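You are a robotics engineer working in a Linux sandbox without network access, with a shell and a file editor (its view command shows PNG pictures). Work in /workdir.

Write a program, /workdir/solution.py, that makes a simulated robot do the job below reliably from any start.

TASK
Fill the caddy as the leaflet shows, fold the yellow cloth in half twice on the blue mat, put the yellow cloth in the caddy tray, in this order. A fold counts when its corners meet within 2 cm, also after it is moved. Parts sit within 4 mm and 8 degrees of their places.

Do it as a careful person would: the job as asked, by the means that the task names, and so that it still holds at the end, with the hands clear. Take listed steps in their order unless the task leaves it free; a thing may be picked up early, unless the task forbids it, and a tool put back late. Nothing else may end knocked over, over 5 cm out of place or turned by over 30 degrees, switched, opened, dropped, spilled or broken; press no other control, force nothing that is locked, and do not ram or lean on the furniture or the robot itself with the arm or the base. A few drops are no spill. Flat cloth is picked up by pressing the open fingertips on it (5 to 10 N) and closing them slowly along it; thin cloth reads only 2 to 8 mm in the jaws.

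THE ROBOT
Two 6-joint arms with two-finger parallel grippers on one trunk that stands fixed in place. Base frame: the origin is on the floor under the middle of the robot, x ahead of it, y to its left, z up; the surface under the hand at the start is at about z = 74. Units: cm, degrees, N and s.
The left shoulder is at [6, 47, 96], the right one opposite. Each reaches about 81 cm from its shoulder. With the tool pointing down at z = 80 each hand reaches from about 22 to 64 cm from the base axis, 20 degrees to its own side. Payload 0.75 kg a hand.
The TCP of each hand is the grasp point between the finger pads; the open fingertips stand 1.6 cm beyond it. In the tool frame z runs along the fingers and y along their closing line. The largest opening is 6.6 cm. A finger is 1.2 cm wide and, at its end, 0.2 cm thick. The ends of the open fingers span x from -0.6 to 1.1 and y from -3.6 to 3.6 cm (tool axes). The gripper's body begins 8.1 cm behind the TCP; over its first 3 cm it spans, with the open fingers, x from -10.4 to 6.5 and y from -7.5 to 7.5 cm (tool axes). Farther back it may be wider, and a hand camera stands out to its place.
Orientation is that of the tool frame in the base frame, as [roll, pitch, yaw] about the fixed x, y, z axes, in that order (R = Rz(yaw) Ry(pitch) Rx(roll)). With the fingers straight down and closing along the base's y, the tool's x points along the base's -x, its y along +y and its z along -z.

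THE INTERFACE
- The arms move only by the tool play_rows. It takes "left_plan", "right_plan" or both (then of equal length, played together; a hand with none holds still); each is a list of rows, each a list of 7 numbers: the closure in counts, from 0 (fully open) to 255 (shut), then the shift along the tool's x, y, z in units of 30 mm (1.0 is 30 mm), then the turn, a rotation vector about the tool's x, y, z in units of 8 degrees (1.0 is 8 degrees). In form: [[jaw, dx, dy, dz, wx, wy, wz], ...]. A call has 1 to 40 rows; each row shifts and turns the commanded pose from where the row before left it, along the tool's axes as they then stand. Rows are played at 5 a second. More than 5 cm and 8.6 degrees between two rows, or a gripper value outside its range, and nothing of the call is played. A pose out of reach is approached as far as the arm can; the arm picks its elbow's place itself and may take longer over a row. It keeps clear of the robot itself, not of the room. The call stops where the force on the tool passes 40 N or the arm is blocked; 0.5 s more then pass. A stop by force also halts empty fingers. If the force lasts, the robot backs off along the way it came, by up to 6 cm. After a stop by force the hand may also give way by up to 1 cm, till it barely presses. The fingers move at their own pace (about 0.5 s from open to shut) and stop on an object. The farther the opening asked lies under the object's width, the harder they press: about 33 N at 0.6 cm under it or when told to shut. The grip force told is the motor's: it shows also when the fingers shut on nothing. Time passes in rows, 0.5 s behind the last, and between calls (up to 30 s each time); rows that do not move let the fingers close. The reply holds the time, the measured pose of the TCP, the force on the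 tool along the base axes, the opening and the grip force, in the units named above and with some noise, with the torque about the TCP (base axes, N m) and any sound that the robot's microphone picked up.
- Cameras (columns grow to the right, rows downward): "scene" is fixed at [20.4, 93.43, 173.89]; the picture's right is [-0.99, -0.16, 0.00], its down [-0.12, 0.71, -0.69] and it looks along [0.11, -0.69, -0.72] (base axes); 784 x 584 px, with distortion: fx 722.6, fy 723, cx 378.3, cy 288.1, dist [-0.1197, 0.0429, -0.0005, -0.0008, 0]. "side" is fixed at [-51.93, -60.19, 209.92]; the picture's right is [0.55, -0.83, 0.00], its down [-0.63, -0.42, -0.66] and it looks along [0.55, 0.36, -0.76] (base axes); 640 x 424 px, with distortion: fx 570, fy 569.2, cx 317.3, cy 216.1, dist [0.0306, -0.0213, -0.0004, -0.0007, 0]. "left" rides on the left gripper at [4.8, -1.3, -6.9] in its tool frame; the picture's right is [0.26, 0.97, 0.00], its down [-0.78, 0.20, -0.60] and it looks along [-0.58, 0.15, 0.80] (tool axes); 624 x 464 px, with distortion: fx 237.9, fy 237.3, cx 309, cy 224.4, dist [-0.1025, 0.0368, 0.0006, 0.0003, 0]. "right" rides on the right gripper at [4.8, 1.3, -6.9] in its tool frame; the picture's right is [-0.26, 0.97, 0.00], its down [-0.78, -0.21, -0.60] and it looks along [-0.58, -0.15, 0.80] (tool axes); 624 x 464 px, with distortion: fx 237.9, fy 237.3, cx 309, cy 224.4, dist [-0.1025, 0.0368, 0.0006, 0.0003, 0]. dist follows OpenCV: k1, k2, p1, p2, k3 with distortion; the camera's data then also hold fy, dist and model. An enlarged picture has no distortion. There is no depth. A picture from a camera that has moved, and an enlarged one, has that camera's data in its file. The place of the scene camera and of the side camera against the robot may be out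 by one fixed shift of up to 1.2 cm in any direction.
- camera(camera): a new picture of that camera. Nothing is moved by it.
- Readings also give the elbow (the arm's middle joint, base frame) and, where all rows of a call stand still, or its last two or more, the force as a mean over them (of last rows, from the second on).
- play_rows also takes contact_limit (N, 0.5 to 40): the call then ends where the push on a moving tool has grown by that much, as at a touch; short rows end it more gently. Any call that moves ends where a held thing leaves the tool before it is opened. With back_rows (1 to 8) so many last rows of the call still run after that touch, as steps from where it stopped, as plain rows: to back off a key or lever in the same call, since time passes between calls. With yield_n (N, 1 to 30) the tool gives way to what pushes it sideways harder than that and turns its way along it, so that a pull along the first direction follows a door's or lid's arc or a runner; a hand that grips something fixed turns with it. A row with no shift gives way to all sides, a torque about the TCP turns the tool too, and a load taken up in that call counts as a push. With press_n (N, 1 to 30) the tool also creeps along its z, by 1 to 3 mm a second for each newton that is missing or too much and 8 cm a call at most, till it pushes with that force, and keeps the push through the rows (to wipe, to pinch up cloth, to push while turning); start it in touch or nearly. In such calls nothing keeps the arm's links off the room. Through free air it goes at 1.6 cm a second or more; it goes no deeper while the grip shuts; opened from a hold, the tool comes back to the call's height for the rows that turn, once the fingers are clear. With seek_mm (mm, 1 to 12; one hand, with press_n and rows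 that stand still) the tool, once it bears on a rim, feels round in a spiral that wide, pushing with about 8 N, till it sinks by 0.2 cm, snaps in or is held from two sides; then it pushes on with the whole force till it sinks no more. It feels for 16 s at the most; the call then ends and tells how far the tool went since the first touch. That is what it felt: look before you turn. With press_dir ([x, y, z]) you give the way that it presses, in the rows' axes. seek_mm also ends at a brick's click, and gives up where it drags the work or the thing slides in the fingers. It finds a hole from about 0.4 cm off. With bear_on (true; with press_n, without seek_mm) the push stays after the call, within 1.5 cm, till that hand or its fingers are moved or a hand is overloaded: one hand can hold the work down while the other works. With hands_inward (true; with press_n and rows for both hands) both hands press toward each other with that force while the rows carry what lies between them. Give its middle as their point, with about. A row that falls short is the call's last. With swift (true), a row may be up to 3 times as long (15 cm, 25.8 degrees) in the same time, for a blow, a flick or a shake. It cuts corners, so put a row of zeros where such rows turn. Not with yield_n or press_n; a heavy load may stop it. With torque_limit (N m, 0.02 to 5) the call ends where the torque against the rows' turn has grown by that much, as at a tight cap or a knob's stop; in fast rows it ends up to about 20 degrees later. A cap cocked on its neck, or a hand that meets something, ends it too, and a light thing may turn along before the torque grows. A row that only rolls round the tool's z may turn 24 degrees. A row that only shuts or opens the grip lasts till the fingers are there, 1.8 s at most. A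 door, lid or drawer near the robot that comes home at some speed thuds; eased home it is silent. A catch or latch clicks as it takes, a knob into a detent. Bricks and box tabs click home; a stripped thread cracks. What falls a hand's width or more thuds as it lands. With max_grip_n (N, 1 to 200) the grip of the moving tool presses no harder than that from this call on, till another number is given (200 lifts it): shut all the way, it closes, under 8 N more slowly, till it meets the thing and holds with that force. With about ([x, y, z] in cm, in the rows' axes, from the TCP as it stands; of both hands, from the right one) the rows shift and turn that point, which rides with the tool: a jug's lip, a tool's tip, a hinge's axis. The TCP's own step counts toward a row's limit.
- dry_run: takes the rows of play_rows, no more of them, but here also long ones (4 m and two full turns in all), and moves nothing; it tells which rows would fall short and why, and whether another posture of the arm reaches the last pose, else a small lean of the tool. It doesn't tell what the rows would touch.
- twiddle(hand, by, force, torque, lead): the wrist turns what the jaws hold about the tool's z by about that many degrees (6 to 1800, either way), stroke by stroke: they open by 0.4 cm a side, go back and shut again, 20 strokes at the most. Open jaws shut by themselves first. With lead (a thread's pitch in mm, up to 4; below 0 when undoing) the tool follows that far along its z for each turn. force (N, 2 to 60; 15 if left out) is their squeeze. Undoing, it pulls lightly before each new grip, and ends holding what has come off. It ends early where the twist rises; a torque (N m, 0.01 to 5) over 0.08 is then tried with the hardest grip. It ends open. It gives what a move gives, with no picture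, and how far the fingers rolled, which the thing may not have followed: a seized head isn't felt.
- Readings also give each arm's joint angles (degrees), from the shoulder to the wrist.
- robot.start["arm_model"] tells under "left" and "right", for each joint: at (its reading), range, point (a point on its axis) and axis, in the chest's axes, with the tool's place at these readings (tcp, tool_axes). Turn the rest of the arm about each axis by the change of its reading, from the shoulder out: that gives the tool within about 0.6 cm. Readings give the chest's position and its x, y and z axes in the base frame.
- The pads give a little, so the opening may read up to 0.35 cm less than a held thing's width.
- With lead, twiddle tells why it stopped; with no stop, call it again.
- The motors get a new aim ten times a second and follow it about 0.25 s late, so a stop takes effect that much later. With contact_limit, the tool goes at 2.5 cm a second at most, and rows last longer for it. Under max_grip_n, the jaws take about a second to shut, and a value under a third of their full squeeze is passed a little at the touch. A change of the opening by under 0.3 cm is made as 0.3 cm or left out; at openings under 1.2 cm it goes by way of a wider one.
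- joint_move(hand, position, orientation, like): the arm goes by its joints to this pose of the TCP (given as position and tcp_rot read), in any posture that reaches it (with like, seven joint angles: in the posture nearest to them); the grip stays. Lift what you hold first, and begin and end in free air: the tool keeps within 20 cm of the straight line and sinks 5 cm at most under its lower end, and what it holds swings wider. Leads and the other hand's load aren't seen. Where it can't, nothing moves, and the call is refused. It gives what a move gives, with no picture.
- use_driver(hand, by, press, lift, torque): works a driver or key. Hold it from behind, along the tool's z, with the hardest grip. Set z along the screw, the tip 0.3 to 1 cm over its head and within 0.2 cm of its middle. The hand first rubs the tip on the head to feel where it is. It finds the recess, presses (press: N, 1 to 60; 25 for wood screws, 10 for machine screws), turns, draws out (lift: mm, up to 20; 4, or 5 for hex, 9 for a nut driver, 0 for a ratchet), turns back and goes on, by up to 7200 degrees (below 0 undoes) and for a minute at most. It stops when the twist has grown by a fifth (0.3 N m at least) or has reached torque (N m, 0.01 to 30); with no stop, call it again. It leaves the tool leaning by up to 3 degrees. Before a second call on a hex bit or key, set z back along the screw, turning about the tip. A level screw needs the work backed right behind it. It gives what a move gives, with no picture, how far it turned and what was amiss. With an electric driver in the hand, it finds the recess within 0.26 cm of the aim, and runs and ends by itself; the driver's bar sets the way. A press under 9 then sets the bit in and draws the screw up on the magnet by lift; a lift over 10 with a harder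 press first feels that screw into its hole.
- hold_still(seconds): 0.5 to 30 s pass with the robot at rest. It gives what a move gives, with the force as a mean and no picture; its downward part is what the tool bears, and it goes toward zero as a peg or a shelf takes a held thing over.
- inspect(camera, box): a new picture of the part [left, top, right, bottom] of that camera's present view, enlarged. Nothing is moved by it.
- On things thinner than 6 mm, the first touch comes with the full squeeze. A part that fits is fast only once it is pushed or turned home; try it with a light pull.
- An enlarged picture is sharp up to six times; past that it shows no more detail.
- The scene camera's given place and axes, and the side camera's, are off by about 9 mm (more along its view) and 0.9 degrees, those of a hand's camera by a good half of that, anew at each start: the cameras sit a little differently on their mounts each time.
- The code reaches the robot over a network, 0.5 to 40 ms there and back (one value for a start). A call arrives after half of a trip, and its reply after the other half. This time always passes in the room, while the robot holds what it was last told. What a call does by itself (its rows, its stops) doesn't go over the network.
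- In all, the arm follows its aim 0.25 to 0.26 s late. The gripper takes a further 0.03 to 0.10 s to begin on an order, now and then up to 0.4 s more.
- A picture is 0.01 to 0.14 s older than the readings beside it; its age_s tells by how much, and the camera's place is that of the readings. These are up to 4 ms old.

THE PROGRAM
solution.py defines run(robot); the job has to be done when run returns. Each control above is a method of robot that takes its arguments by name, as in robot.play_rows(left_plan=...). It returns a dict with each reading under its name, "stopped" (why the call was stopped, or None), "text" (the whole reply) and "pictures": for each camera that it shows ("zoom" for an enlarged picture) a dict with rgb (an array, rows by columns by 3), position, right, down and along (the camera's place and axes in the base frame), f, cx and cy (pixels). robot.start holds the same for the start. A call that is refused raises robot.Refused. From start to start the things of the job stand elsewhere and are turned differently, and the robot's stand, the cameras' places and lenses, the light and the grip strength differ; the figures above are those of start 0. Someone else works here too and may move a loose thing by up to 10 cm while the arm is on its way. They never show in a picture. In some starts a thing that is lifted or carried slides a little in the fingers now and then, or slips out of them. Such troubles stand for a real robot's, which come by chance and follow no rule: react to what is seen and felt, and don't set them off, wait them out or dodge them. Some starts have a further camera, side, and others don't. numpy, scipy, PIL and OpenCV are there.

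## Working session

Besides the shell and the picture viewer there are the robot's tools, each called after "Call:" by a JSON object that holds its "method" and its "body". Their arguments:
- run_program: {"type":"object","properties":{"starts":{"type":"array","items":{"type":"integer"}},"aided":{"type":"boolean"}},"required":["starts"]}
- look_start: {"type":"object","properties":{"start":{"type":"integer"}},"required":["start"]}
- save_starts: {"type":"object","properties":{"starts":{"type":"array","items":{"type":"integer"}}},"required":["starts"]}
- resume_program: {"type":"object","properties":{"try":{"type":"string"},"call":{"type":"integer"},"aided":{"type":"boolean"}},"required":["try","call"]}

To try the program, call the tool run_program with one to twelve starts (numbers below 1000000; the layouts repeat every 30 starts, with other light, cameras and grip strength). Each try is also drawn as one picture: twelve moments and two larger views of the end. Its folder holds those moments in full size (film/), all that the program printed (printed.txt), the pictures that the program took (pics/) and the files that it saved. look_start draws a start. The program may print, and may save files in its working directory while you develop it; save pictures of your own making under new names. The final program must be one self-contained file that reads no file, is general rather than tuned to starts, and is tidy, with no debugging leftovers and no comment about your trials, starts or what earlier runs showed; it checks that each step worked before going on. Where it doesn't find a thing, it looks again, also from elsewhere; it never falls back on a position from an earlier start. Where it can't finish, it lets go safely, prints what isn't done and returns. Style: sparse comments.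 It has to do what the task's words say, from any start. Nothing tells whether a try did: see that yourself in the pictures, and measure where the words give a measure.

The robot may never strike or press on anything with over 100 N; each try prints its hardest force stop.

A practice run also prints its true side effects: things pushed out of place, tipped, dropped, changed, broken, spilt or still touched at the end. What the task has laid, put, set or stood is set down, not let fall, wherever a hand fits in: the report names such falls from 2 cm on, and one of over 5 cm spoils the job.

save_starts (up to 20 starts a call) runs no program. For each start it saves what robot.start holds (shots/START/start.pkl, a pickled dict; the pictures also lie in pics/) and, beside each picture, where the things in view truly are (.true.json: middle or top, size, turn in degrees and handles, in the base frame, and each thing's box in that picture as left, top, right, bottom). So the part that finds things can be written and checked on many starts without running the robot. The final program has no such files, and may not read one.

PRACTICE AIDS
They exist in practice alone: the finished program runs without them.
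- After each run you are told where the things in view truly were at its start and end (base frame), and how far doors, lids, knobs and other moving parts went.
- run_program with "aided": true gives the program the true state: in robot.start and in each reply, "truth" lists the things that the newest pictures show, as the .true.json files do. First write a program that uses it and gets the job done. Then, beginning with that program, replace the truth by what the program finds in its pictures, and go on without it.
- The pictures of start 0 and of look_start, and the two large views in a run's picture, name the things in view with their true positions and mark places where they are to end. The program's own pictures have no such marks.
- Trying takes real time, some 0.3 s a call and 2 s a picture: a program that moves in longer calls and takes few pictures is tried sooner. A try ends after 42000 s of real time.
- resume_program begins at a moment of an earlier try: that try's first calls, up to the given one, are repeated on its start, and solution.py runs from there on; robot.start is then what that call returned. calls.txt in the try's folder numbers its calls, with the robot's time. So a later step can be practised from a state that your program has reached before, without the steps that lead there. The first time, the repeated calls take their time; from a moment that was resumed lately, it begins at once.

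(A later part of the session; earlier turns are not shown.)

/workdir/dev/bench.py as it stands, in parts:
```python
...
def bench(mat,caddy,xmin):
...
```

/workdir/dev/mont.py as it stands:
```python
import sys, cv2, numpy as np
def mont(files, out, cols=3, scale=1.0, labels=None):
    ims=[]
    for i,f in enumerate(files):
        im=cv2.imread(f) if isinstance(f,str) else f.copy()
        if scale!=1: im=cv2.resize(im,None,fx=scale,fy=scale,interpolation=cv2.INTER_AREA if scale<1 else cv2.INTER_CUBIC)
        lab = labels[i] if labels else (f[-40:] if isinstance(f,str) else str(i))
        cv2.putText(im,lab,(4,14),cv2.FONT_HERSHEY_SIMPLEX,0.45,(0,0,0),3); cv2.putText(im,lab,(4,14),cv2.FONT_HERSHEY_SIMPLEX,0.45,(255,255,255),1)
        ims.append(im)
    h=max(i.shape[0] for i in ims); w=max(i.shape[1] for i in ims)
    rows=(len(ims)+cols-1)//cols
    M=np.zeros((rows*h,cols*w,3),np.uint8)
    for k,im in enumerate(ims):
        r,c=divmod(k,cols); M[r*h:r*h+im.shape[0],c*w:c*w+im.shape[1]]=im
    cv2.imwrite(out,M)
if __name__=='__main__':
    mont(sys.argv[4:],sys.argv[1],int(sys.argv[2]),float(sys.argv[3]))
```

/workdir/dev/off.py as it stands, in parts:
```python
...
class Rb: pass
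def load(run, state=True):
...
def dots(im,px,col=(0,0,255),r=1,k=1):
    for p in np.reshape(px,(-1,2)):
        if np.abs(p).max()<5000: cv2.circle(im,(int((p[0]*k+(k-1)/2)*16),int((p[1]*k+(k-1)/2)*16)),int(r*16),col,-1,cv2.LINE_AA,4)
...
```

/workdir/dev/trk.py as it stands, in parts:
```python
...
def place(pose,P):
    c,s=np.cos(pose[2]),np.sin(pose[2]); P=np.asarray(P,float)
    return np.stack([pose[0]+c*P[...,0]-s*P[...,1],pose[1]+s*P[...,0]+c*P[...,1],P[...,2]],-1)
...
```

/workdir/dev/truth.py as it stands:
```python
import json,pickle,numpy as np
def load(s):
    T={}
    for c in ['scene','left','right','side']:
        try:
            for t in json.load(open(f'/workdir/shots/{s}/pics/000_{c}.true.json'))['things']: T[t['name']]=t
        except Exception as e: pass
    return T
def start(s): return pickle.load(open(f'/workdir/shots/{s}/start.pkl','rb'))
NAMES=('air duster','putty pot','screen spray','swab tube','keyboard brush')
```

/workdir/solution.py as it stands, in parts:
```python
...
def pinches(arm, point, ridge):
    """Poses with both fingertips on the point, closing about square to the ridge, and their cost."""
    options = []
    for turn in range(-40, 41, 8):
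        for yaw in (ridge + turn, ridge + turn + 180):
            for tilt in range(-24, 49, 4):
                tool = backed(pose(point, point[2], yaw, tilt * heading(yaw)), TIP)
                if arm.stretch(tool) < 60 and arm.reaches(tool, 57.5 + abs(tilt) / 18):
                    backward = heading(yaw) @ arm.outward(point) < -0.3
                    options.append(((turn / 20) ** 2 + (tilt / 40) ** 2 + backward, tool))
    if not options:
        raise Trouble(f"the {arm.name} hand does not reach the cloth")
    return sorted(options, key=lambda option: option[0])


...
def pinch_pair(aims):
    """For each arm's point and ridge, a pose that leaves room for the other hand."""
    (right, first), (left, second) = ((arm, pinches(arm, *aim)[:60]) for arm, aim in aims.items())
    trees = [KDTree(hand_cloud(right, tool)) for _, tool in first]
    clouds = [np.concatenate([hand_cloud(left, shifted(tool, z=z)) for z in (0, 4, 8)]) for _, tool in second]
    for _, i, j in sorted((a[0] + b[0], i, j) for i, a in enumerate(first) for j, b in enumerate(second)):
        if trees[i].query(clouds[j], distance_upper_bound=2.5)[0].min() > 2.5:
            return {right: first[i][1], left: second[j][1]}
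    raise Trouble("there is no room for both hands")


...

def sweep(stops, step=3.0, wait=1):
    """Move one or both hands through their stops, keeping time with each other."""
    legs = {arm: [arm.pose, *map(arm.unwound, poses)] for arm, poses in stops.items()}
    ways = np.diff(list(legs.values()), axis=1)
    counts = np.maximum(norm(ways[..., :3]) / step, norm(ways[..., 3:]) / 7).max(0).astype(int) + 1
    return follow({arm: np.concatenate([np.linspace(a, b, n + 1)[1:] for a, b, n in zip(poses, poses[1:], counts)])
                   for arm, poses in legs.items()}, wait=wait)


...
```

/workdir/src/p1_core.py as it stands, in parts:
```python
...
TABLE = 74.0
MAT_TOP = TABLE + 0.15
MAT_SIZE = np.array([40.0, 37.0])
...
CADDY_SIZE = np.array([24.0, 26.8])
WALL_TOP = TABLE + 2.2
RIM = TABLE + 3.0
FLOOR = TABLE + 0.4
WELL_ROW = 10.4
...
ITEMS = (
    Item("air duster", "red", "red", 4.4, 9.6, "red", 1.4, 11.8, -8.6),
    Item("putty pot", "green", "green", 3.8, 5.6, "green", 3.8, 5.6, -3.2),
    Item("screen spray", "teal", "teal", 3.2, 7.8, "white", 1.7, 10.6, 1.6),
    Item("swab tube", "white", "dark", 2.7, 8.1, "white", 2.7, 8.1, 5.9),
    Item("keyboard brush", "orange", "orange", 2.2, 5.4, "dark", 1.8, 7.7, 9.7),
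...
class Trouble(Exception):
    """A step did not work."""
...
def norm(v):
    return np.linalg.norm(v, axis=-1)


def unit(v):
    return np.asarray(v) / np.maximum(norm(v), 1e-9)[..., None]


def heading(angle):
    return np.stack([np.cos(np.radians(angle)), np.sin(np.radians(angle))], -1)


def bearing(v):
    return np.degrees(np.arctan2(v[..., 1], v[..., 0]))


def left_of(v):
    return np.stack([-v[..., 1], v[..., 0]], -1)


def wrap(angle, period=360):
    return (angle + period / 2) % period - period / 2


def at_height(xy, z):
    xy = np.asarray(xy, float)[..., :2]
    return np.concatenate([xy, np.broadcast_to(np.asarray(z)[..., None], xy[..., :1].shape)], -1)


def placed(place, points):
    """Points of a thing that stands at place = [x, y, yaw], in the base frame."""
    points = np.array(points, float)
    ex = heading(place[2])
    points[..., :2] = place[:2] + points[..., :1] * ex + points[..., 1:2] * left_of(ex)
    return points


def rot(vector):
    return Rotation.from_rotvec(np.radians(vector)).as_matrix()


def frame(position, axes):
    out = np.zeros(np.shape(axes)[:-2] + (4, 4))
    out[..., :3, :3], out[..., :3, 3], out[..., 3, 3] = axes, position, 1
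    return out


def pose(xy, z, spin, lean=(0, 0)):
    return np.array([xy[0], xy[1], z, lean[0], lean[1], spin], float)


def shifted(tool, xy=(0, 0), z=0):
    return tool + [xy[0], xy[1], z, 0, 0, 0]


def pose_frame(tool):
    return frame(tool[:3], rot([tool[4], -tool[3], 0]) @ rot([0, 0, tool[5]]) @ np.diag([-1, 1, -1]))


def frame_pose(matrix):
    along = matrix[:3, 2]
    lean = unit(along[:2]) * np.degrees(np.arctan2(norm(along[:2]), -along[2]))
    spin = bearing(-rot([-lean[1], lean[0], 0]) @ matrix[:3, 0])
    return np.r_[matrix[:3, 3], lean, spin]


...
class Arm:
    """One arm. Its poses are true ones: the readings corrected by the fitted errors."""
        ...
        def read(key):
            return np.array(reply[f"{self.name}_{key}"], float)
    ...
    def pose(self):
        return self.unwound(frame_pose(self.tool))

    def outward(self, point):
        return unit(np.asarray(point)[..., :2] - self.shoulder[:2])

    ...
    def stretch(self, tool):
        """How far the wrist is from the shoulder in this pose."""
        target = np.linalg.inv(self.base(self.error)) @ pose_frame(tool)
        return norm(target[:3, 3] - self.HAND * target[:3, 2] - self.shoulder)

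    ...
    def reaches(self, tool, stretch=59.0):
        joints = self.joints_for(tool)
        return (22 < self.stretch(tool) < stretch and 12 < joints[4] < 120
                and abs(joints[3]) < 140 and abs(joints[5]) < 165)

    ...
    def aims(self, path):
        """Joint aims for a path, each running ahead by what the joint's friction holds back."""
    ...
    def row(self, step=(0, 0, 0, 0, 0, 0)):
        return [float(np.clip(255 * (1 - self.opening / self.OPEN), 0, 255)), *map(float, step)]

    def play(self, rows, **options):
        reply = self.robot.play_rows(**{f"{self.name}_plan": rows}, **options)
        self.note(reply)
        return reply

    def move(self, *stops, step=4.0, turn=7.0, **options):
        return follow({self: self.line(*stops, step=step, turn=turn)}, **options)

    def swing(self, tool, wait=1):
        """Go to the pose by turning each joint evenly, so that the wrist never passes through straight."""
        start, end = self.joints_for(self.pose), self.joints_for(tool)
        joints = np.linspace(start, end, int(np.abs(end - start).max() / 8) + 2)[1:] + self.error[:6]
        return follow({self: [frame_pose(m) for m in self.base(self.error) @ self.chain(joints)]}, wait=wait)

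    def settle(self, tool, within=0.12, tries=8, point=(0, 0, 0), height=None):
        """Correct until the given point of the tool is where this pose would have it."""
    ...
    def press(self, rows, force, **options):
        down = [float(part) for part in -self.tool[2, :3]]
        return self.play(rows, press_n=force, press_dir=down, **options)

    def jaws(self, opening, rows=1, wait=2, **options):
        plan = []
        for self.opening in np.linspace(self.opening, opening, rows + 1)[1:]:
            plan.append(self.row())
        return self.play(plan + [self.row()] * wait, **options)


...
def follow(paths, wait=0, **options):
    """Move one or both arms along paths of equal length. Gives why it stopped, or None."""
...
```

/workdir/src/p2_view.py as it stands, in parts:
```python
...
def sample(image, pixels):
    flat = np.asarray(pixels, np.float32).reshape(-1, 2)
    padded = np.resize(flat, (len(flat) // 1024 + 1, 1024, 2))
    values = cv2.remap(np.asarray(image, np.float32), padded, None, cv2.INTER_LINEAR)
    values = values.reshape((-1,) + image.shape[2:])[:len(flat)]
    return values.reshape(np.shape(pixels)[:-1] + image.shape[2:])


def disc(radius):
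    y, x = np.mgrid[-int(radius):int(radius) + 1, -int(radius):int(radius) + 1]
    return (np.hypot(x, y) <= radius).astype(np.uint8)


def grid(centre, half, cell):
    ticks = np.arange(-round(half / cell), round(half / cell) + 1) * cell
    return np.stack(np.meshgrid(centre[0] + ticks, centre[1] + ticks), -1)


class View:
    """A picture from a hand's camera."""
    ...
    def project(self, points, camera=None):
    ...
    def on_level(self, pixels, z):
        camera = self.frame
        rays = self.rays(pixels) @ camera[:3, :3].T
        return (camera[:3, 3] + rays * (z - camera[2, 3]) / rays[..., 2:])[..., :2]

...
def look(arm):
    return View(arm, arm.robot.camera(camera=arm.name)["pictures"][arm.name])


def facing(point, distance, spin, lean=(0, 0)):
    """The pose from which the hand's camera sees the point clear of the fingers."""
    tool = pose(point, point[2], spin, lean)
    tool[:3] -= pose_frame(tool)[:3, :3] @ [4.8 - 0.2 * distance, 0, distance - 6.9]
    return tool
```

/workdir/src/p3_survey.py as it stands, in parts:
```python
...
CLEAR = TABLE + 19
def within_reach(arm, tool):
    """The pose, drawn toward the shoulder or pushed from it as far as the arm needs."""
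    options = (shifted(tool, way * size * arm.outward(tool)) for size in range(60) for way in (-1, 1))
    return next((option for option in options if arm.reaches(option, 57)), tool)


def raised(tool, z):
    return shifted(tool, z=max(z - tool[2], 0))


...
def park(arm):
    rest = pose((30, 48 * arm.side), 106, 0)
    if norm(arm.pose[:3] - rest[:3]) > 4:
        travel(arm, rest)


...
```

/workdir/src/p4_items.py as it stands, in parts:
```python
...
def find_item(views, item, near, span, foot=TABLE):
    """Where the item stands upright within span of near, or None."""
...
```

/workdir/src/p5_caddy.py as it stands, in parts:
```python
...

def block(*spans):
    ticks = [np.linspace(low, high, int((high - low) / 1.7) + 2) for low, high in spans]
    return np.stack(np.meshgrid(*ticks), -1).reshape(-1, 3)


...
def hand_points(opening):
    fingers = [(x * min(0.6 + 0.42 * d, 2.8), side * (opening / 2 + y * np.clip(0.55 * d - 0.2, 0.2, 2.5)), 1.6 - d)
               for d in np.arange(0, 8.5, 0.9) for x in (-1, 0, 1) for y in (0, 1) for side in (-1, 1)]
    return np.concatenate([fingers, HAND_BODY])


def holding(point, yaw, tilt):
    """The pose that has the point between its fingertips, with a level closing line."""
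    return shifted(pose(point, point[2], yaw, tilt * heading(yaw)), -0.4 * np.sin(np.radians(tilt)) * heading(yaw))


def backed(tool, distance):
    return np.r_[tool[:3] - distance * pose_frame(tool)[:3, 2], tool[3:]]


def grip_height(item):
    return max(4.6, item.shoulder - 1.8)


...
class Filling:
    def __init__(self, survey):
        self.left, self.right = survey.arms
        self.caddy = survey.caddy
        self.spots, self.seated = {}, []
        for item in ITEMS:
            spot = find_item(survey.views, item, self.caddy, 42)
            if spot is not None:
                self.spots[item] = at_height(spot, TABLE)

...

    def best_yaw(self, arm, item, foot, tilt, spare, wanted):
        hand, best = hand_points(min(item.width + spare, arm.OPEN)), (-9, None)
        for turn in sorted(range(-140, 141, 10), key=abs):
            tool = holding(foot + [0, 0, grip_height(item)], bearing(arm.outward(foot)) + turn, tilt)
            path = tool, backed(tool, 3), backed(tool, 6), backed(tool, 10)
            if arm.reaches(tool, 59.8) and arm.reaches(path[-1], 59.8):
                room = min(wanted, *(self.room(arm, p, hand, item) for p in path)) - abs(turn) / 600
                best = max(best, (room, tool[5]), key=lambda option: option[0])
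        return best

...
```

```bash
cd /workdir && cp -r src /tmp/src_ctx5 && python3 - <<'E'
import re
s=open('src/p5_caddy.py').read()
head=s[s.index('def block('):s.index('def holding(')]
backed=s[s.index('def backed('):s.index('def grip_height')]
s=s.replace(head,'').replace(backed,'')
a=s.index('    def __init__(self, survey):'); b=s.index('    def best_yaw(')
s=s[:a]+'''    def __init__(self, table):
        self.table, self.left, self.right, self.spots = table, table.left, table.right, table.spots
        self.room, self.well = table.room, table.well

'''+s[b:]
s=s.replace('self.caddy','self.table.caddy')
open('src/p5_caddy.py','w').write(s)
open('src/p4b_table.py','w').write('''

# ---------------------------------------------------------------- room for the hands

'''+head+backed+'''def local(place, points):
    return placed(np.array([0, 0, -place[2]]), np.asarray(points)[..., :2] - place[:2])


def outside(place, size, points):
    """How far the points lie outside a rectangle; negative inside it."""
    return (np.abs(local(place, points)) - size / 2).max(-1)


class Table:
    """Where things stand, and how much room they leave a hand."""

    def __init__(self, survey):
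        self.left, self.right = survey.arms
        self.mat, self.caddy, self.spots = survey.mat, survey.caddy, {}
        for item in ITEMS:
            spot = find_item(survey.views, item, self.caddy, 42)
            if spot is not None:
                self.spots[item] = at_height(spot, TABLE)

    def well(self, item):
        return placed(self.caddy, [item.well, WELL_ROW, FLOOR])

    def room(self, arm, tool, hand, item=None):
        """Least distance from these points of the hand, and from the forearm, to all but the item."""
        matrix = pose_frame(tool)
        wrist = backed(tool, arm.HAND)[:3]
        forearm = wrist - at_height(np.outer(range(0, 25, 3), arm.outward(wrist)), 4)
        points = np.concatenate([hand @ matrix[:3, :3].T + matrix[:3, 3], forearm])
        xy, z = points[:, :2], points[:, 2]
        back, off = local(self.caddy, xy)[:, 1], outside(self.caddy, CADDY_SIZE, xy)
        top = np.where(norm(points - tool[:3]) > 6, z - TABLE, np.inf)
        stand = np.maximum(xy[:, 0] - 18.5, z - 83)
        leaflet = np.maximum(19 + 0.5 * (z - TABLE) - back, z - 101)
        walls = np.maximum(np.abs(off + 0.25) - 0.25, z - WALL_TOP)
        wells = np.max([off, WELL_ROW - 3 - back, z - RIM], 0) + 0.7
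        items = [np.maximum(norm(xy - spot[:2]) - width / 2, z - spot[2] - height)
                 for other, spot in self.spots.items() if other is not item
                 for width, height in ((other.width, other.shoulder), (other.cap_width, other.height))]
        return np.min([top, stand, leaflet, walls, wells, *items])
''')
E
cat > src/p6_cloth.py <<'E'


# ---------------------------------------------------------------- seeing and holding cloth

CLOTH = 29.3
TIP = 1.6


class Patch:
    """The cloth as it lies on the table, seen from above."""

    CELL = 0.15

    def __init__(self, views, near, level=MAT_TOP + 0.3, grounds=("blue", "wood")):
        spots = grid(near, 45, self.CELL)
        yellow, ground = np.zeros((2,) + spots.shape[:2], bool)
        for view in views:
            pixels = view.project(at_height(spots, level))
            yellow |= sample(view.mask("yellow"), pixels) > 0.5
            ground |= sample(sum(map(view.mask, grounds)) > 0, pixels) > 0.5
        ground = cv2.morphologyEx(np.uint8(ground), cv2.MORPH_OPEN, disc(2)) > 0
        labels, _ = ndimage.label(cv2.morphologyEx(np.uint8(yellow & ~ground), cv2.MORPH_CLOSE, disc(2)))
        mask = ndimage.binary_fill_holes(labels == 1 + np.bincount(labels.ravel(), minlength=2)[1:].argmax())
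        self.points, self.area = spots[mask], mask.sum() * self.CELL ** 2
        if self.area < 15:
            raise Trouble("the cloth is not in view")
        columns, rows = cv2.findContours(np.uint8(mask), cv2.RETR_EXTERNAL, cv2.CHAIN_APPROX_NONE)[0][0][:, 0].T
        self.middle, self.rim = self.points.mean(0), spots[rows, columns]
        self.bare = cv2.dilate(np.uint8(ground), disc(5))[rows, columns] > 0
        self.tree = KDTree(self.points)

    def inward(self, point, radius=4):
        return unit(self.points[self.tree.query_ball_point(point, radius)].mean(0) - point)

    def angle(self, points, radius):
        """The angle that the cloth fills round points of its rim."""
        count = self.tree.query_ball_point(points, radius, return_length=True)
        return 360 * count * self.CELL ** 2 / (np.pi * radius ** 2)

    def farthest(self, way, near=None, span=np.inf):
        rim = self.rim if near is None else self.rim[self.bare & (norm(self.rim - near) < span)]
        if not len(rim):
            raise Trouble("the cloth's corner is not where it was")
        return rim[rim @ unit(way) > (rim @ unit(way)).max() - 0.1].mean(0)

    def extent(self, way):
        return np.ptp(self.rim @ way)


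def lowest_tip(views, grip):
    """The lowest point of the cloth that hangs from the grip."""
    plane = grid(grip, 15, 0.3).reshape(-1, 2)
    masks = [np.float32(cv2.dilate(np.uint8(view.mask("yellow")), disc(1.5))) for view in views]
    for z in np.arange(max(grip[2] - 1.5 * CLOTH, RIM + 2), grip[2] - 0.4 * CLOTH, 0.3):
        spots = at_height(plane, z)
        for view, mask in zip(views, masks):
            spots = spots[sample(mask, view.project(spots)) > 0.5] if len(spots) else spots
        if len(spots) > 2:
            return np.median(spots, 0)
    raise Trouble("the hanging cloth's lowest corner was not seen")


def fingertips(arm):
    return (arm.tool @ [0, 0, TIP, 1])[:3]


def check_hold(*arms):
    for arm in arms:
        if arm.gap < 0.045:
            raise Trouble(f"the {arm.name} hand does not hold the cloth")


def hand_cloud(arm, tool):
    matrix, wrist = pose_frame(tool), backed(tool, arm.HAND)[:3]
    way = at_height(-arm.outward(wrist), 0.5)
    forearm = wrist + block((0, 12), (-3, 3), (-3, 3)) @ [way, at_height(left_of(way), 0), (0, 0, 1)]
    return np.concatenate([hand_points(arm.OPEN) @ matrix[:3, :3].T + matrix[:3, 3], forearm])


def dangling(arm, point, spin, lean=(0, 0)):
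    """The pose with the fingertips at this point in the air, leaning farther out only where it must."""
    out = arm.outward(point)
    most = min(48 + 3 * (point[2] - TABLE), 90) - lean @ out
    tools = [backed(pose(point, point[2], spin, lean + tilt * out), TIP)
             for tilt in sorted(np.arange(-40, max(most, 1), 2), key=abs)]
    for tool in tools:
        if arm.reaches(tool, min(57.5 + norm(tool[3:5]) / 18, 60)):
            return tool
    tool = min(tools, key=arm.stretch)
    return shifted(tool, min(60 - arm.stretch(tool), 0) * out)


def level(point, way, back=0):
    """The pose with level fingers that point this way, at the point or so far short of it."""
    return backed(pose(point, point[2], way, 90 * heading(way)), back)


def rolled(point, yaw, roll=0, tilt=0):
    """The pose with the fingertips on the point and the wrist rolled to the right and tilted back."""
    axes = rot([0, 0, yaw]) @ rot([roll, 0, 0]) @ rot([0, -tilt, 0]) @ np.diag([-1, 1, -1])
    return backed(frame_pose(frame(point, axes)), TIP)


def sweep(stops, step=3.0, wait=1):
    """Move one or both hands through their stops, keeping time with each other."""
    legs = {arm: [arm.pose, *map(arm.unwound, poses)] for arm, poses in stops.items()}
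    ways = np.diff(list(legs.values()), axis=1)
    counts = np.maximum(norm(ways[..., :3]) / step, norm(ways[..., 3:]) / 7).max(0).astype(int) + 1
    if follow({arm: np.concatenate([np.linspace(a, b, n + 1)[1:] for a, b, n in zip(poses, poses[1:], counts)])
               for arm, poses in legs.items()}, wait=wait):
        raise Trouble("a move with the cloth was stopped")


def pinch(arm, tool, give=(0, 0)):
    """Press the open fingertips down, close them along the table and lift a little."""
    sweep({arm: [shifted(tool, z=1.5)]})
    arm.settle(shifted(tool, z=0.4), 0.2, 3, height=0.4)
    arm.press([arm.row()] * 5, 5)
    mark('pressed', arm, tool=tool)  # dev
    rows = []
    for arm.opening in np.linspace(arm.opening, 0, 6)[1:]:
        rows.append(arm.row())
    if arm.press(rows + [arm.row()], 5)["stopped"]:
        arm.jaws(0)
    arm.move(shifted(arm.pose, z=1), shifted(arm.pose, give, 2.5), step=1, wait=1)
    mark('pinched', arm)  # dev


def release(*arms, opening=2.5):
    for arm in arms:
        arm.opening = opening
    sweep({arm: [arm.pose] * 2 for arm in arms})
    follow({arm: np.linspace(arm.pose, shifted(arm.pose, -2 * arm.outward(arm.pose) * (arm.stretch(arm.pose) > 58), 11), 6)[1:]
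            for arm in arms})
E
cat > src/p7_fold.py <<'E'


# ---------------------------------------------------------------- folding

def excess(values):
    return np.maximum(values, 0).max(-1)


class Folding:
    """The bench is where both hands can spread the cloth: x runs away from its near right corner, y to the left."""

    def __init__(self, table):
        self.table, self.left, self.right = table, table.left, table.right
        self.bench = self.choose_bench()
        self.yaw = self.bench[2]
        self.ahead, self.across = heading(self.yaw), heading(self.yaw + 90)
        self.tried = []

    def choose_bench(self):
        left, right, mat, caddy = self.left, self.right, self.table.mat, self.table.caddy
        spots, options = grid(mat[:2] - CLOTH / 2, 16, 1.0).reshape(-1, 1, 2), []
        for yaw in range(-30, 22, 3):
            def at(*points):
                return spots + placed(np.array([0, 0, yaw]), CLOTH * np.array(points))

            def distance(arm, *points):
                return norm(at(*points) - arm.shoulder[:2])

            off_mat = outside(mat, MAT_SIZE, at(*[(x, y) for x in (0, 0.5, 1) for y in (0, 1)]))
            lacking = np.max([excess(distance(right, (0, 0)) - 69), excess(distance(right, (1, 0)) - 76.7),
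                              excess(24 - distance(left, (0, 1))), excess(distance(left, (0.85, 0.55)) - 70),
                              excess(distance(left, (0.3, 0.5)) - 54),
                              excess(24 - at((0, 0), (0, 1))[..., 0]), excess(off_mat - 3),
                              excess(3.5 - outside(caddy, CADDY_SIZE, at(*[(x / 7, 0) for x in range(9)])))], 0)
            cost = 20 * lacking + np.maximum(off_mat + 2, 0).sum(-1) + 0.3 * excess(distance(right, (0, 0)) - 59)
            options.append((cost.min(), *spots[cost.argmin(), 0], yaw))
        return np.array(min(options)[1:])

    def at(self, x, y, z=0):
        return placed(self.bench, [x, y, MAT_TOP + z])

    def clear(self, arm, tool):
        """The pose, raised until the hand is clear of what stands on the table."""
        options = (shifted(tool, z=z) for z in range(16))
        return next((t for t in options if self.table.room(arm, t, hand_points(2.5)) > 2), tool)

    def stand_by(self):
        arm, rest = self.right, pose((32, -28), 97, 40)
        if norm(arm.pose[:3] - rest[:3]) > 4:
            arm.move(raised(arm.pose, CLEAR - 4), raised(shifted(arm.pose, -6 * arm.outward(arm.pose)), CLEAR))
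            arm.swing(rest)

    def peer(self, arm, point, distance, turn=0):
        """Look at the point from as nearly straight above as the arm can."""
        ahead = arm.outward(point)
        stances = [facing(at_height(point, TABLE), distance, bearing(ahead) + turn, tilt * ahead)
                   for tilt in range(-10, 61, 5)]
        stance = next((s for s in stances if arm.reaches(s, 58)), within_reach(arm, stances[4]))
        arm.opening = arm.OPEN
        sweep({arm: [raised(arm.pose, min(stance[2], CLEAR)), self.clear(arm, stance)]}, 4)
        return look(arm)

    def find_cloth(self, near, distance=40):
        self.stand_by()
        views, patch = [], None
        for turn, elsewhere in ((0, (14, 14)), (50, (14, -10)), (-50, (14, 38)), (0, None)):
            views.append(self.peer(self.left, near, distance, turn))
            try:
                patch = Patch(views, near)
            except Trouble:
                near = elsewhere and self.at(*elsewhere)
                continue
            if patch.bare.mean() > 0.93:
                break
            near = (patch.middle + patch.rim[~patch.bare].mean(0)) / 2
        if patch is None:
            raise Trouble("the cloth was not found")
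        return patch

    def pinches(self, arm, point, ridge, count=1):
        """The best poses with both fingertips on the point, closing about square to the ridge, with their cost."""
        options, found = [], []
        for turn in range(-40, 41, 8):
            for yaw in (ridge + turn, ridge + turn + 180):
                backward = heading(yaw) @ arm.outward(point) < -0.3
                options += [((turn / 20) ** 2 + (tilt / 40) ** 2 + backward, yaw, tilt) for tilt in range(-24, 49, 4)]
        for cost, yaw, tilt in sorted(options):
            tool = backed(pose(point, MAT_TOP, yaw, tilt * heading(yaw)), TIP)
            if (len(found) < count and arm.stretch(tool) < 60 and arm.reaches(tool, 57.5 + abs(tilt) / 18)
                    and min(self.table.room(arm, shifted(tool, z=z), hand_points(arm.OPEN)) for z in (0, 6)) > 1):
                found.append((cost, tool))
        if not found:
            raise Trouble(f"the {arm.name} hand does not reach the cloth")
        return found

    def pinch_pair(self, aims):
        """For each arm's point and ridge, a pose that leaves room for the other hand."""
        right, left = self.right, self.left
        first, second = (self.pinches(arm, *aims[arm], 60) for arm in (right, left))
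        trees = [KDTree(hand_cloud(right, tool)) for _, tool in first]
        clouds = [np.concatenate([hand_cloud(left, shifted(tool, z=z)) for z in (0, 4, 8)]) for _, tool in second]
        for _, i, j in sorted((a[0] + b[0], i, j) for i, a in enumerate(first) for j, b in enumerate(second)):
            if trees[i].query(clouds[j], distance_upper_bound=2.5)[0].min() > 2.5:
                return {right: first[i][1], left: second[j][1]}
        raise Trouble("there is no room for both hands")

    def carry(self, span, *stops, step=3.0):
        """Move both hands, this far apart, through stops (x, z) over the bench."""
        sweep({arm: [self.clear(arm, dangling(arm, self.at(x, y, z), self.yaw - 60 * arm.side)) for x, z in stops]
               for arm, y in ((self.right, 1), (self.left, 1 + span))}, step)
        check_hold(self.left, self.right)

    def put_down(self):
        """Lay whatever the hands hold on the mat and draw them back."""
        holders = [arm for arm in (self.right, self.left) if arm.opening == 0 and arm.gap > 0.045]
        if self.right not in holders:
            self.stand_by()
        elif self.left not in holders:
            park(self.left)
        span = min(norm(fingertips(self.left) - fingertips(self.right)) - 2, 24) if len(holders) == 2 else 12
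        if holders:
            high = max(fingertips(arm)[2] for arm in holders) - MAT_TOP
            try:
                sweep({arm: [dangling(arm, self.at(x, 3 + span * (arm is self.left), z), self.yaw - 60 * arm.side)
                             for x, z in ((18, max(high, 16)), (14, 16), (5, 4))] for arm in holders})
            finally:
                release(*holders)
            self.stand_by()

    def take_rim(self, patch):
        """The left hand pinches a single layer at the rim, a little way from what looks like a corner."""
        left, rim = self.left, patch.rim[::3]
        odd = np.abs(patch.angle(rim, 2.5) - 90) + np.abs(patch.angle(rim, 6) - 90)
        beside = np.abs(norm(rim[:, None] - rim) - 7.5) < 0.5
        cost = np.where(beside, odd, 300).min(1) + 2 * np.abs(patch.angle(rim, 3) - 170)
        cost += 500 * (sum(norm(rim - spot) < 4 for spot in self.tried[-3:]) + ~patch.bare[::3]
                       + (outside(self.table.caddy, CADDY_SIZE, rim) < 8) + (norm(rim - left.shoulder[:2]) > 68))
        spot = rim[cost.argmin()]
        self.tried.append(spot)
        inward = patch.inward(spot, 3)
        tool = self.pinches(left, spot + 0.8 * inward, bearing(inward))[0][1]
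        left.opening = 4.0
        sweep({left: [shifted(tool, z=12)]}, 4, wait=0)
        pinch(left, tool)
        check_hold(left)

    def find_tip(self, near, ways, back):
        views = []
        for way in ways:
            self.right.swing(self.clear(self.right, level(near, way, back)))
            views.append(look(self.right))
        return lowest_tip(views, fingertips(self.left))

    def take_tip(self):
        """The left hand lets the cloth hang and the right one takes its lowest corner."""
        left, right = self.left, self.right
        top = at_height(right.shoulder[:2] + min(67, norm(self.at(10, 14)[:2] - right.shoulder[:2]))
                        * right.outward(self.at(10, 14)), 122)
        way = bearing(right.outward(top)) + 42
        right.opening = right.OPEN
        sweep({left: [dangling(left, fingertips(left) + [0, 0, 28], left.pose[5]),
                      dangling(left, top, bearing(left.outward(top)))]}, 4, wait=0)
        check_hold(left)
        tip = self.find_tip(at_height(top, 94), (way - 14, way + 14), 22)
        turn = wrap(way + 180 - bearing(tip - top))
        turn -= np.clip(turn, -40, 40)
        goal = top + [0, 0, 91 - tip[2]]
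        sweep({left: [dangling(left, goal, left.pose[5] + turn)]}, wait=2)
        tip = self.find_tip(at_height(goal + rot([0, 0, turn]) @ (tip - top), 92.5), (way + 14, way - 14), 11)
        check_hold(left)
        mark('tip', right, tip=tip)  # dev
        grasp = tip + 1.3 * unit(fingertips(left) - tip)
        sweep({right: [level(grasp, way, 7), level(grasp, way)]}, 2)
        right.settle(level(grasp, way), 0.4, 2, height=0.3)
        right.jaws(0, rows=4)
        mark('caught', right)  # dev
        check_hold(left, right)

    def take_neighbour(self):
        """Dragged between the hands, the cloth trails a corner next to the right hand's. The left one takes that."""
        left, right = self.left, self.right
        span = norm(fingertips(left) - right.pose[:3]) - 1
        self.carry(span, (29, 28), step=4)
        self.carry(span, (20, 21), (4, 5), (1, 3))
        release(left)
        patch = Patch([self.peer(left, self.at(22, 15), 32)], self.at(14, 14))
        corner = patch.farthest(self.ahead)
        inward = patch.inward(corner)
        mark('trail', left, span=span, corner=corner, angles=np.array([patch.angle(corner, r) for r in (2.5, 5)]), far=norm(corner - fingertips(right)[:2]))  # dev
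        tool = self.pinches(left, corner + 1.3 * inward, bearing(inward))[0][1]
        sweep({left: [shifted(tool, z=12)]}, 4, wait=0)
        pinch(left, tool)
        check_hold(left, right)

    def spread(self):
        """Hang the cloth from both hands and draw it away over the mat, so that its free corners lie near."""
        span = min(norm(fingertips(self.left) - fingertips(self.right)), CLOTH - 4.3)
        sweep({arm: [dangling(arm, at_height(fingertips(arm), 91), arm.pose[5])] for arm in (self.left, self.right)},
              4, wait=0)
        self.carry(span, (8, 31), (-4, 30), step=4)
        mark('hung', self.left)  # dev
        self.carry(span, (2, 26), (22, 7), (25, 6))
        release(self.left, self.right)

    def near_corners(self, patch):
        """The two near corners, if they lie open and a side's length apart."""
        inwards = unit(self.ahead + self.across), unit(self.ahead - self.across)
        corners = np.array([patch.farthest(-inward) for inward in inwards])
        angles = np.array([patch.angle(corners, radius) for radius in (2.5, 6)])
        mark('corners', None, corners=corners, angles=angles, width=norm(corners[1] - corners[0]), area=patch.area)  # dev
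        if not CLOTH - 6 < norm(corners[1] - corners[0]) < CLOTH + 2 or np.abs(angles - 90).max() > 35:
            return None
        return corners

    def take_corners(self, corners):
        left, right = self.left, self.right
        across = unit(corners[1] - corners[0])
        seen, inwards = {}, {}
        for arm, corner in zip((right, left), corners):
            patch = Patch([self.peer(left, corner, 20)], corner)
            seen[arm] = patch.farthest(left_of(across) + arm.side * across, corner, 4)
            inwards[arm] = patch.inward(seen[arm], 3)
        tools = self.pinch_pair({arm: (seen[arm] + P['depth'] * way, bearing(way)) for arm, way in inwards.items()})
        right.opening = right.OPEN
        sweep({left: [shifted(tools[left], z=7)]}, 4, wait=0)
        right.swing(shifted(tools[right], -8 * right.outward(corners[0]), 13))
        sweep({right: [shifted(tools[right], z=7)]})
        for arm in (right, left):
            moved = Patch([look(arm)], seen[arm]).farthest(-inwards[arm], seen[arm], 4) - seen[arm]
            mark('hover', None, corner=seen[arm], moved=moved)  # dev
            trusted = arm is left or norm(moved) > 1.2
            pinch(arm, shifted(tools[arm], moved * trusted), -1.0 * arm.side * across)
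            check_hold(arm)

    def first_fold(self):
        """Lay the lower half of the hanging cloth down, going away, and come back to its corners."""
        left, right = self.left, self.right
        corners = {right: self.at(2, 1)[:2], left: self.at(2, 1 + CLOTH)[:2]}
        grips = {right: self.at(2.6, 3.2)[:2], left: self.at(2.6, CLOTH - 1.2)[:2]}
        tools = self.pinch_pair({arm: (grips[arm], self.yaw - arm.side * (90 - P['alpha'])) for arm in grips})

        def stop(arm, x, z):
            return dangling(arm, at_height(grips[arm] + x * self.ahead, MAT_TOP + z), tools[arm][5], tools[arm][3:5])

        def go(*stops, step):
            sweep({arm: [stop(arm, *place) for place in stops] for arm in grips}, step)
            check_hold(left, right)

        go((4, 14), (4, CLOTH + 3), (-7, CLOTH + 2), (-7, CLOTH + 2), step=4)
        mark('hung2', left)  # dev
        go((-5, CLOTH - 1.8), (0, CLOTH - 5.3), (12.5, CLOTH - 15.3), (8, 11.5), (2.5, 7.5), step=2.3)
        for arm in grips:
            patch = Patch([look(arm)], corners[arm])
            corners[arm] = patch.farthest(arm.side * self.across - self.ahead, corners[arm], 8)
            mark('lower', None, corner=corners[arm], angle=patch.angle(corners[arm], 2.5))  # dev
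        if abs(norm(corners[left] - corners[right]) - CLOTH) > 2:
            raise Trouble("the lower half of the cloth does not lie flat")
        for arm in grips:
            ridge = heading(tools[arm][5])
            grips[arm] = corners[arm] - P['out'] * arm.side * np.sign(ridge @ self.across) * ridge - P['bias1'] * self.across
        taut = max(norm(grips[left] - grips[right]) - (CLOTH - 3.0), 0)
        grips = {arm: grip - taut / 2 * arm.side * self.across for arm, grip in grips.items()}
        go((1, 4), (0, 1.2), step=1.5)
        go((0, 0.8), step=1)
        mark('placed', left, grips=np.array([grips[right], grips[left]]))  # dev
        release(left, right)

    def crease_grasp(self, crease, yaw):
        """Roll and tilt with which the right hand can slip a finger under the crease, or None."""
        hand = hand_points(3.4)
        for roll, tilt in ((42, 12), (42, 22), (36, 12), (36, 22), (42, 32), (36, 32), (30, 32), (30, 40)):
            tools = [scooping(crease + x * heading(yaw + 90), 0, yaw, roll, tilt) for x in (-1.5, 1.6)]
            if all(self.right.reaches(t, 59.5) for t in tools) and self.table.room(self.right, tools[0], hand) > 0.5:
                return roll, tilt
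        return None

    def choose_lay(self, yaw):
        """Where on the mat the second crease is to lie, so that both hands get there."""
        spots = grid(self.table.mat, 20, 1.0).reshape(-1, 2)
        outline = placed(np.array([0, 0, yaw]), [(x, y) for x in (-7.4, 7.4) for y in (-1, 15)])
        off_mat = outside(self.table.mat, MAT_SIZE, spots[:, None] + outline).max(1)
        wrist = spots + 21.6 * np.sin(np.radians(P['roll'])) * heading(yaw - 90)
        cost = (np.maximum(off_mat + 3.5, 0) ** 2 + np.maximum(norm(wrist - self.left.shoulder[:2]) - 58, 0) ** 2
                + 0.1 * norm(spots - self.right.shoulder[:2]))
        for spot in spots[cost.argsort()[:200]]:
            if all(self.crease_grasp(spot + x * heading(yaw + 90), yaw) for x in (-1, 1)):
                return spot
        raise Trouble("no place on the mat suits both hands")

    def second_fold(self):
        """Lift the strip by its middle, so that its halves hang together, and lay them down sideways."""
        left = self.left
        strip = self.find_cloth(self.at(8, 15), 30)
        ends = np.array([strip.farthest(side * self.across - self.ahead) for side in (-1, 1)])
        yaw = self.yaw + wrap(cv2.minAreaRect(np.float32(strip.rim))[2] - self.yaw, 90)
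        ahead, across = heading(yaw), heading(yaw + 90)
        mark('strip', None, ends=ends, yaw=yaw, size=np.array([strip.extent(ahead), strip.extent(across)]), area=strip.area, middle=strip.middle)  # dev
        if abs(strip.extent(ahead) - CLOTH / 2) > 2 or abs(strip.extent(across) - CLOTH) > 2.5:
            raise Trouble("the first fold is not even")
        yaw = bearing(ends[1] - ends[0]) - 90 + P['skew']
        middle = ends.mean(0) + ((strip.middle - ends.mean(0)) @ heading(yaw)) * heading(yaw) + P['bias2'] * across
        tool = rolled(at_height(middle, MAT_TOP + 0.2), yaw)
        crease = self.choose_lay(yaw)
        sweep({left: [shifted(tool, z=8)]}, 4, wait=0)
        pinch(left, tool)
        if left.gap < 0.27:
            raise Trouble("the pinch missed the strip's lower layer")

        def stop(y, z, roll=0):
            return rolled(at_height(crease + (y + 2.5) * across, MAT_TOP + z), yaw, roll)

        sweep({left: [shifted(tool, z=15)]}, 2)
        mark('draped', left)  # dev
        sweep({left: [stop(P['run'], 15), stop(P['run'], 13.2)]}, 2)
        mark('over', left)  # dev
        sweep({left: [stop(9, P['skim']), stop(5, 7, P['roll'] / 5), stop(1.5, 3.3, P['roll'] * 0.7), stop(0, P['low'], P['roll'])]}, P['speed'])
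        mark('down', left, crease=crease)  # dev
        check_hold(left)
        left.jaws(1.6)
        left.move(shifted(left.pose, -P['push'] * across, 3), shifted(left.pose, -P['push'] * across, 6), step=1.5)
        return crease + 7 * across, yaw

    def store(self, near, yaw):
        """Take the folded cloth by its second crease and draw it low over the wall into the tray."""
        right, caddy = self.right, self.table.caddy
        square = Patch([self.peer(self.left, near, 26)], near, MAT_TOP + 0.7)
        yaw += wrap(cv2.minAreaRect(np.float32(square.rim))[2] - yaw, 90)
        ahead, across = heading(yaw), heading(yaw + 90)
        band = square.points[np.abs((square.points - square.middle) @ ahead) < 1]
        crease = square.middle + ((band - square.middle) @ across).min() * across
        lean = self.crease_grasp(crease, yaw)
        mark('square', None, yaw=yaw, size=np.array([square.extent(ahead), square.extent(across)]), area=square.area, crease=crease, lean=lean)  # dev
        if max(abs(square.extent(way) - CLOTH / 2) for way in (ahead, across)) > 3:
            raise Trouble("the second fold is not even")
        if lean is None:
            raise Trouble("the right hand does not reach the folded cloth")
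        park(self.left)
        right.opening = 3.4

        def low(y, z):
            return scooping(crease + y * across, z, yaw, *lean)

        right.swing(low(-3, 12))
        sweep({right: [low(-1.5, 1.2)]})
        right.settle(low(-1.5, 0.15), 0.3, 3, height=0.12)
        sweep({right: [low(P['deep'], 0)]}, 1)
        mark('under', right, tool=low(P['deep'], 0))  # dev
        rows = []
        for right.opening in np.linspace(3.4, 0, 5)[1:]:
            rows.append(right.row((0, -0.07, 0, 0, 0, 0)))
        right.play(rows + [right.row()] * 2)
        sweep({right: [shifted(right.pose, z=2)]}, 1)
        mark('taken', right)  # dev
        check_hold(right)

        def over(u, z):
            return rolled(placed(caddy, [u, -3.3, TABLE + z]), caddy[2] + 90, *lean)

        sweep({right: [over(-15, 4.5), over(-8, 4), over(0, 2.7), over(5.5, 1.8)]}, 1.5)
        mark('in', right)  # dev
        check_hold(right)
        right.jaws(1.6)
        right.move(shifted(right.pose, 3 * heading(caddy[2]), 3), shifted(right.pose, 4 * heading(caddy[2]), 12), step=1.5)
        self.peer(right, placed(caddy, [0, -3]), 26)
        mark('stored', None)  # dev

    def fold_and_store(self):
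        corners = self.near_corners(patch := self.find_cloth(self.table.mat[:2]))
        if corners is None or patch.area < 0.62 * CLOTH ** 2:
            self.take_rim(patch)
            self.take_tip()
            self.take_neighbour()
            self.spread()
            self.stand_by()
            corners = self.near_corners(Patch([self.peer(self.left, self.at(5, 14), 36)], self.at(14, 14)))
        if corners is None:
            raise Trouble("the cloth does not lie open")
        self.take_corners(corners)
        self.first_fold()
        self.store(*self.second_fold())
E
python3 - <<'E'
s=open('/workdir/src/p6_cloth.py').read()
s=s.replace('''def sweep(stops''','''def scooping(xy, z, yaw, roll, tilt):
    """The rolled pose, half open, whose lower fingertip is this high over the mat."""
    lower = rolled(at_height(xy, MAT_TOP + 0.15 + 0.5 * np.sin(np.radians(tilt)) + z), yaw, roll, tilt)
    return np.r_[(pose_frame(lower) @ [0, 1.7, 0, 1])[:3], lower[3:]]


def sweep(stops''')
open('/workdir/src/p6_cloth.py','w').write(s)
E
cat > dev/t3.py <<'E'
exec(open('/workdir/dev/off.py').read())
import time
D=load('013_start0',state=False); L,R=D['arms']['left'],D['arms']['right']
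P=dict(roll=22,alpha=22)
for s in range(30):
    t0=time.time()
    t=TR.load(s); T=Table.__new__(Table); T.left,T.right=L,R; T.caddy=np.r_[t['caddy']['centre'][:2],t['caddy']['yaw']]; T.mat=np.r_[t['blue mat']['top'][:2],T.caddy[2]]; T.spots={}
    T.spots={i:T.well(i) for i in ITEMS}; F=Folding(T); out=[s,F.bench.round(),'off %.0f'%outside(T.mat,MAT_SIZE,[F.at(x,y) for x in (2,16.5) for y in (1,30)]).max()]
    try:
        tl=F.pinch_pair({R:(F.at(0,0),F.yaw+45),L:(F.at(0,28),F.yaw-45)}); out+=['take',[(int(norm(v[3:5])),int(wrap(v[5]-F.yaw))) for v in tl.values()]]
        tl=F.pinch_pair({R:(F.at(2.6,3.2),F.yaw+68),L:(F.at(2.6,28),F.yaw-68)}); out+=['put',[(int(norm(v[3:5])),int(wrap(v[5]-F.yaw))) for v in tl.values()]]
        c=F.choose_lay(F.yaw); out+=['lay',local(T.mat,c).round(),F.crease_grasp(c,F.yaw),'L %.0f'%L.stretch(rolled(at_height(c+2.5*F.across,75.7),F.yaw,22)),L.reaches(rolled(at_height(c+23.5*F.across,88),F.yaw)),'off %.1f'%outside(T.mat,MAT_SIZE,c+placed(np.array([0,0,F.yaw]),[(x,y) for x in (-7.4,7.4) for y in (0,15)])).max()]
    except Trouble as e: out.append(e)
    d=dangling(R,F.at(25,1,6),F.yaw+60); out+=['up',F.clear(R,d)[2]-d[2]]
    print(*out)
E
python3 dev/t3.py
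```

```text
0 [32.  3. -9.] off -3 take [(0, 45), (0, -45)] put [(8, 68), (0, -68)] lay [10. -7.] (36, 12) L 56 True off -3.5 up 0.0
1 [34.  0.  6.] off -3 take [(0, 45), (0, -45)] put [(8, 68), (0, -68)] lay [ 5. -8.] (42, 12) L 56 True off -3.7 up 0.0
2 [25.  5. -3.] off -3 take [(4, -143), (4, -45)] put [(4, 68), (0, -68)] lay [16. -7.] (30, 32) L 54 True off -3.9 up 0.0
3 [32.  3.  0.] off -4 take [(0, 45), (0, -45)] put [(8, 68), (0, -68)] lay [11. -8.] (42, 12) L 56 True off -3.5 up 0.0
4 [22. 23. -9.] off -0 the right hand does not reach the cloth up 0.0
5 [36. -3.  9.] off -4 take [(0, 45), (0, -45)] put [(4, 68), (0, -68)] lay [ 5. -7.] (42, 12) L 56 True off -4.0 up 0.0
6 [ 24.  20. -12.] off 1 the right hand does not reach the cloth up 0.0
7 [30.  0.  6.] off -4 take [(0, 45), (0, -45)] put [(0, 68), (0, -68)] lay [10. -7.] (42, 12) L 56 True off -3.8 up 0.0
8 [ 24.  21. -12.] off -1 the right hand does not reach the cloth up 0.0
9 [28.  7. -6.] off -3 take [(4, 45), (0, -45)] put [(11, 68), (0, -68)] lay [15. -7.] (36, 12) L 53 True off -3.6 up 0.0
10 [25. 19. -9.] off 2 the right hand does not reach the cloth up 0.0
11 [ 33.  13. -15.] off 1 take [(28, 45), (0, -45)] put [(32, 68), (0, -68)] lay [15. -9.] (42, 12) L 57 True off -2.5 up 0.0
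12 [30.  9. -3.] off 1 take [(8, 45), (0, -45)] put [(20, 68), (0, -68)] lay [11. -8.] (42, 12) L 56 True off -3.8 up 0.0
13 [27. -2.  3.] off -4 take [(0, 45), (8, -45)] put [(0, 68), (0, -68)] lay [ 9. -8.] (36, 12) L 56 True off -3.5 up 0.0
14 [29.  2.  9.] off -3 take [(0, 45), (12, -45)] put [(4, 68), (0, -68)] lay [15. -7.] (42, 12) L 55 True off -4.1 up 3.0
15 [27.  4.  3.] off -4 take [(0, 45), (8, -45)] put [(3, 68), (0, -68)] lay [14. -7.] (42, 12) L 55 True off -3.8 up 0.0
16 [33.  3. -6.] off -3 take [(0, 45), (0, -45)] put [(11, 68), (0, -68)] lay [10. -7.] (42, 12) L 56 True off -4.0 up 0.0
17 [29.  7.  3.] off -4 take [(4, 45), (0, -45)] put [(12, 68), (0, -68)] lay [15. -7.] (42, 12) L 55 True off -4.0 up 0.0
18 [28.  8.  0.] off -4 take [(8, 45), (0, -45)] put [(16, 68), (0, -68)] lay [14. -7.] (42, 12) L 53 True off -3.8 up 0.0
19 [33.  4.  0.] off -2 take [(4, 45), (0, -45)] put [(12, 68), (0, -68)] lay [ 6. -8.] (42, 12) L 55 True off -3.6 up 0.0
20 [31. -9. -3.] off -2 take [(0, 45), (0, -45)] put [(0, 68), (0, -68)] lay [-2. -9.] (30, 32) L 57 True off -2.2 up 0.0
21 [ 25.  19. -12.] off -2 the right hand does not reach the cloth up 0.0
22 [ 32.   7. -12.] off -3 take [(8, 45), (0, -45)] put [(16, 68), (0, -68)] lay [16. -6.] (36, 12) L 56 True off -4.4 up 2.0
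23 [26. -4.  3.] off -4 take [(12, 45), (20, -45)] put [(3, 68), (8, -68)] lay [ 7. -7.] (42, 32) L 55 True off -3.9 up 0.0
24 [27.  9. -3.] off -4 take [(8, 45), (0, -45)] put [(16, 68), (0, -68)] lay [15. -7.] (36, 12) L 51 True off -3.9 up 3.0
25 [33.  8. -6.] off -3 take [(12, 45), (0, -45)] put [(20, 68), (0, -68)] lay [15. -7.] (42, 12) L 55 True off -3.6 up 1.0
26 [ 32.   6. -12.] off -3 take [(8, 45), (0, -45)] put [(16, 68), (0, -68)] lay [14. -7.] (36, 12) L 56 True off -3.8 up 0.0
27 [28. 11. -3.] off -4 take [(12, 85), (0, -45)] put [(23, 68), (0, -68)] lay [14. -7.] (36, 12) L 50 True off -4.2 up 1.0
28 [ 35.  16. -18.] off 1 take [(36, 53), (0, -45)] put [(40, 76), (0, -68)] no place on the mat suits both hands up 0.0
29 [31.  3. 12.] off -2 take [(0, 77), (16, -45)] put [(7, 68), (0, -68)] lay [16. -8.] (42, 12) L 53 True off -3.4 up 6.0
```

```bash
cd /workdir && python3 - <<'E'
exec(open('/workdir/dev/off.py').read())
ims=[]
for s in (0,4,8,29):
    st=TR.start(s); rb=Rb(); rb.start=st; L=Arm(rb,'left'); p=st['pictures']['scene']; v=View(L,p)
    if s==0: print(v.on_level([(447,584),(493,140),(670,123),(757,584)],83.3))
    im=np.ascontiguousarray(p['rgb'][...,::-1])
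    for x,c in ((12,(0,255,0)),(15,(0,255,255)),(18,(0,0,255))): dots(im,v.project(np.array([(x,y,83.3) for y in range(-50,60,5)])),c,2)
    ims.append(im)
mont(ims,'view/a.png',2,.8,['0','4','8','29'])
E
```

```text
[[ 17.59  57.14]
 [ 17.33 -41.55]
 [-23.07 -56.2 ]
 [-22.4   51.63]]
```

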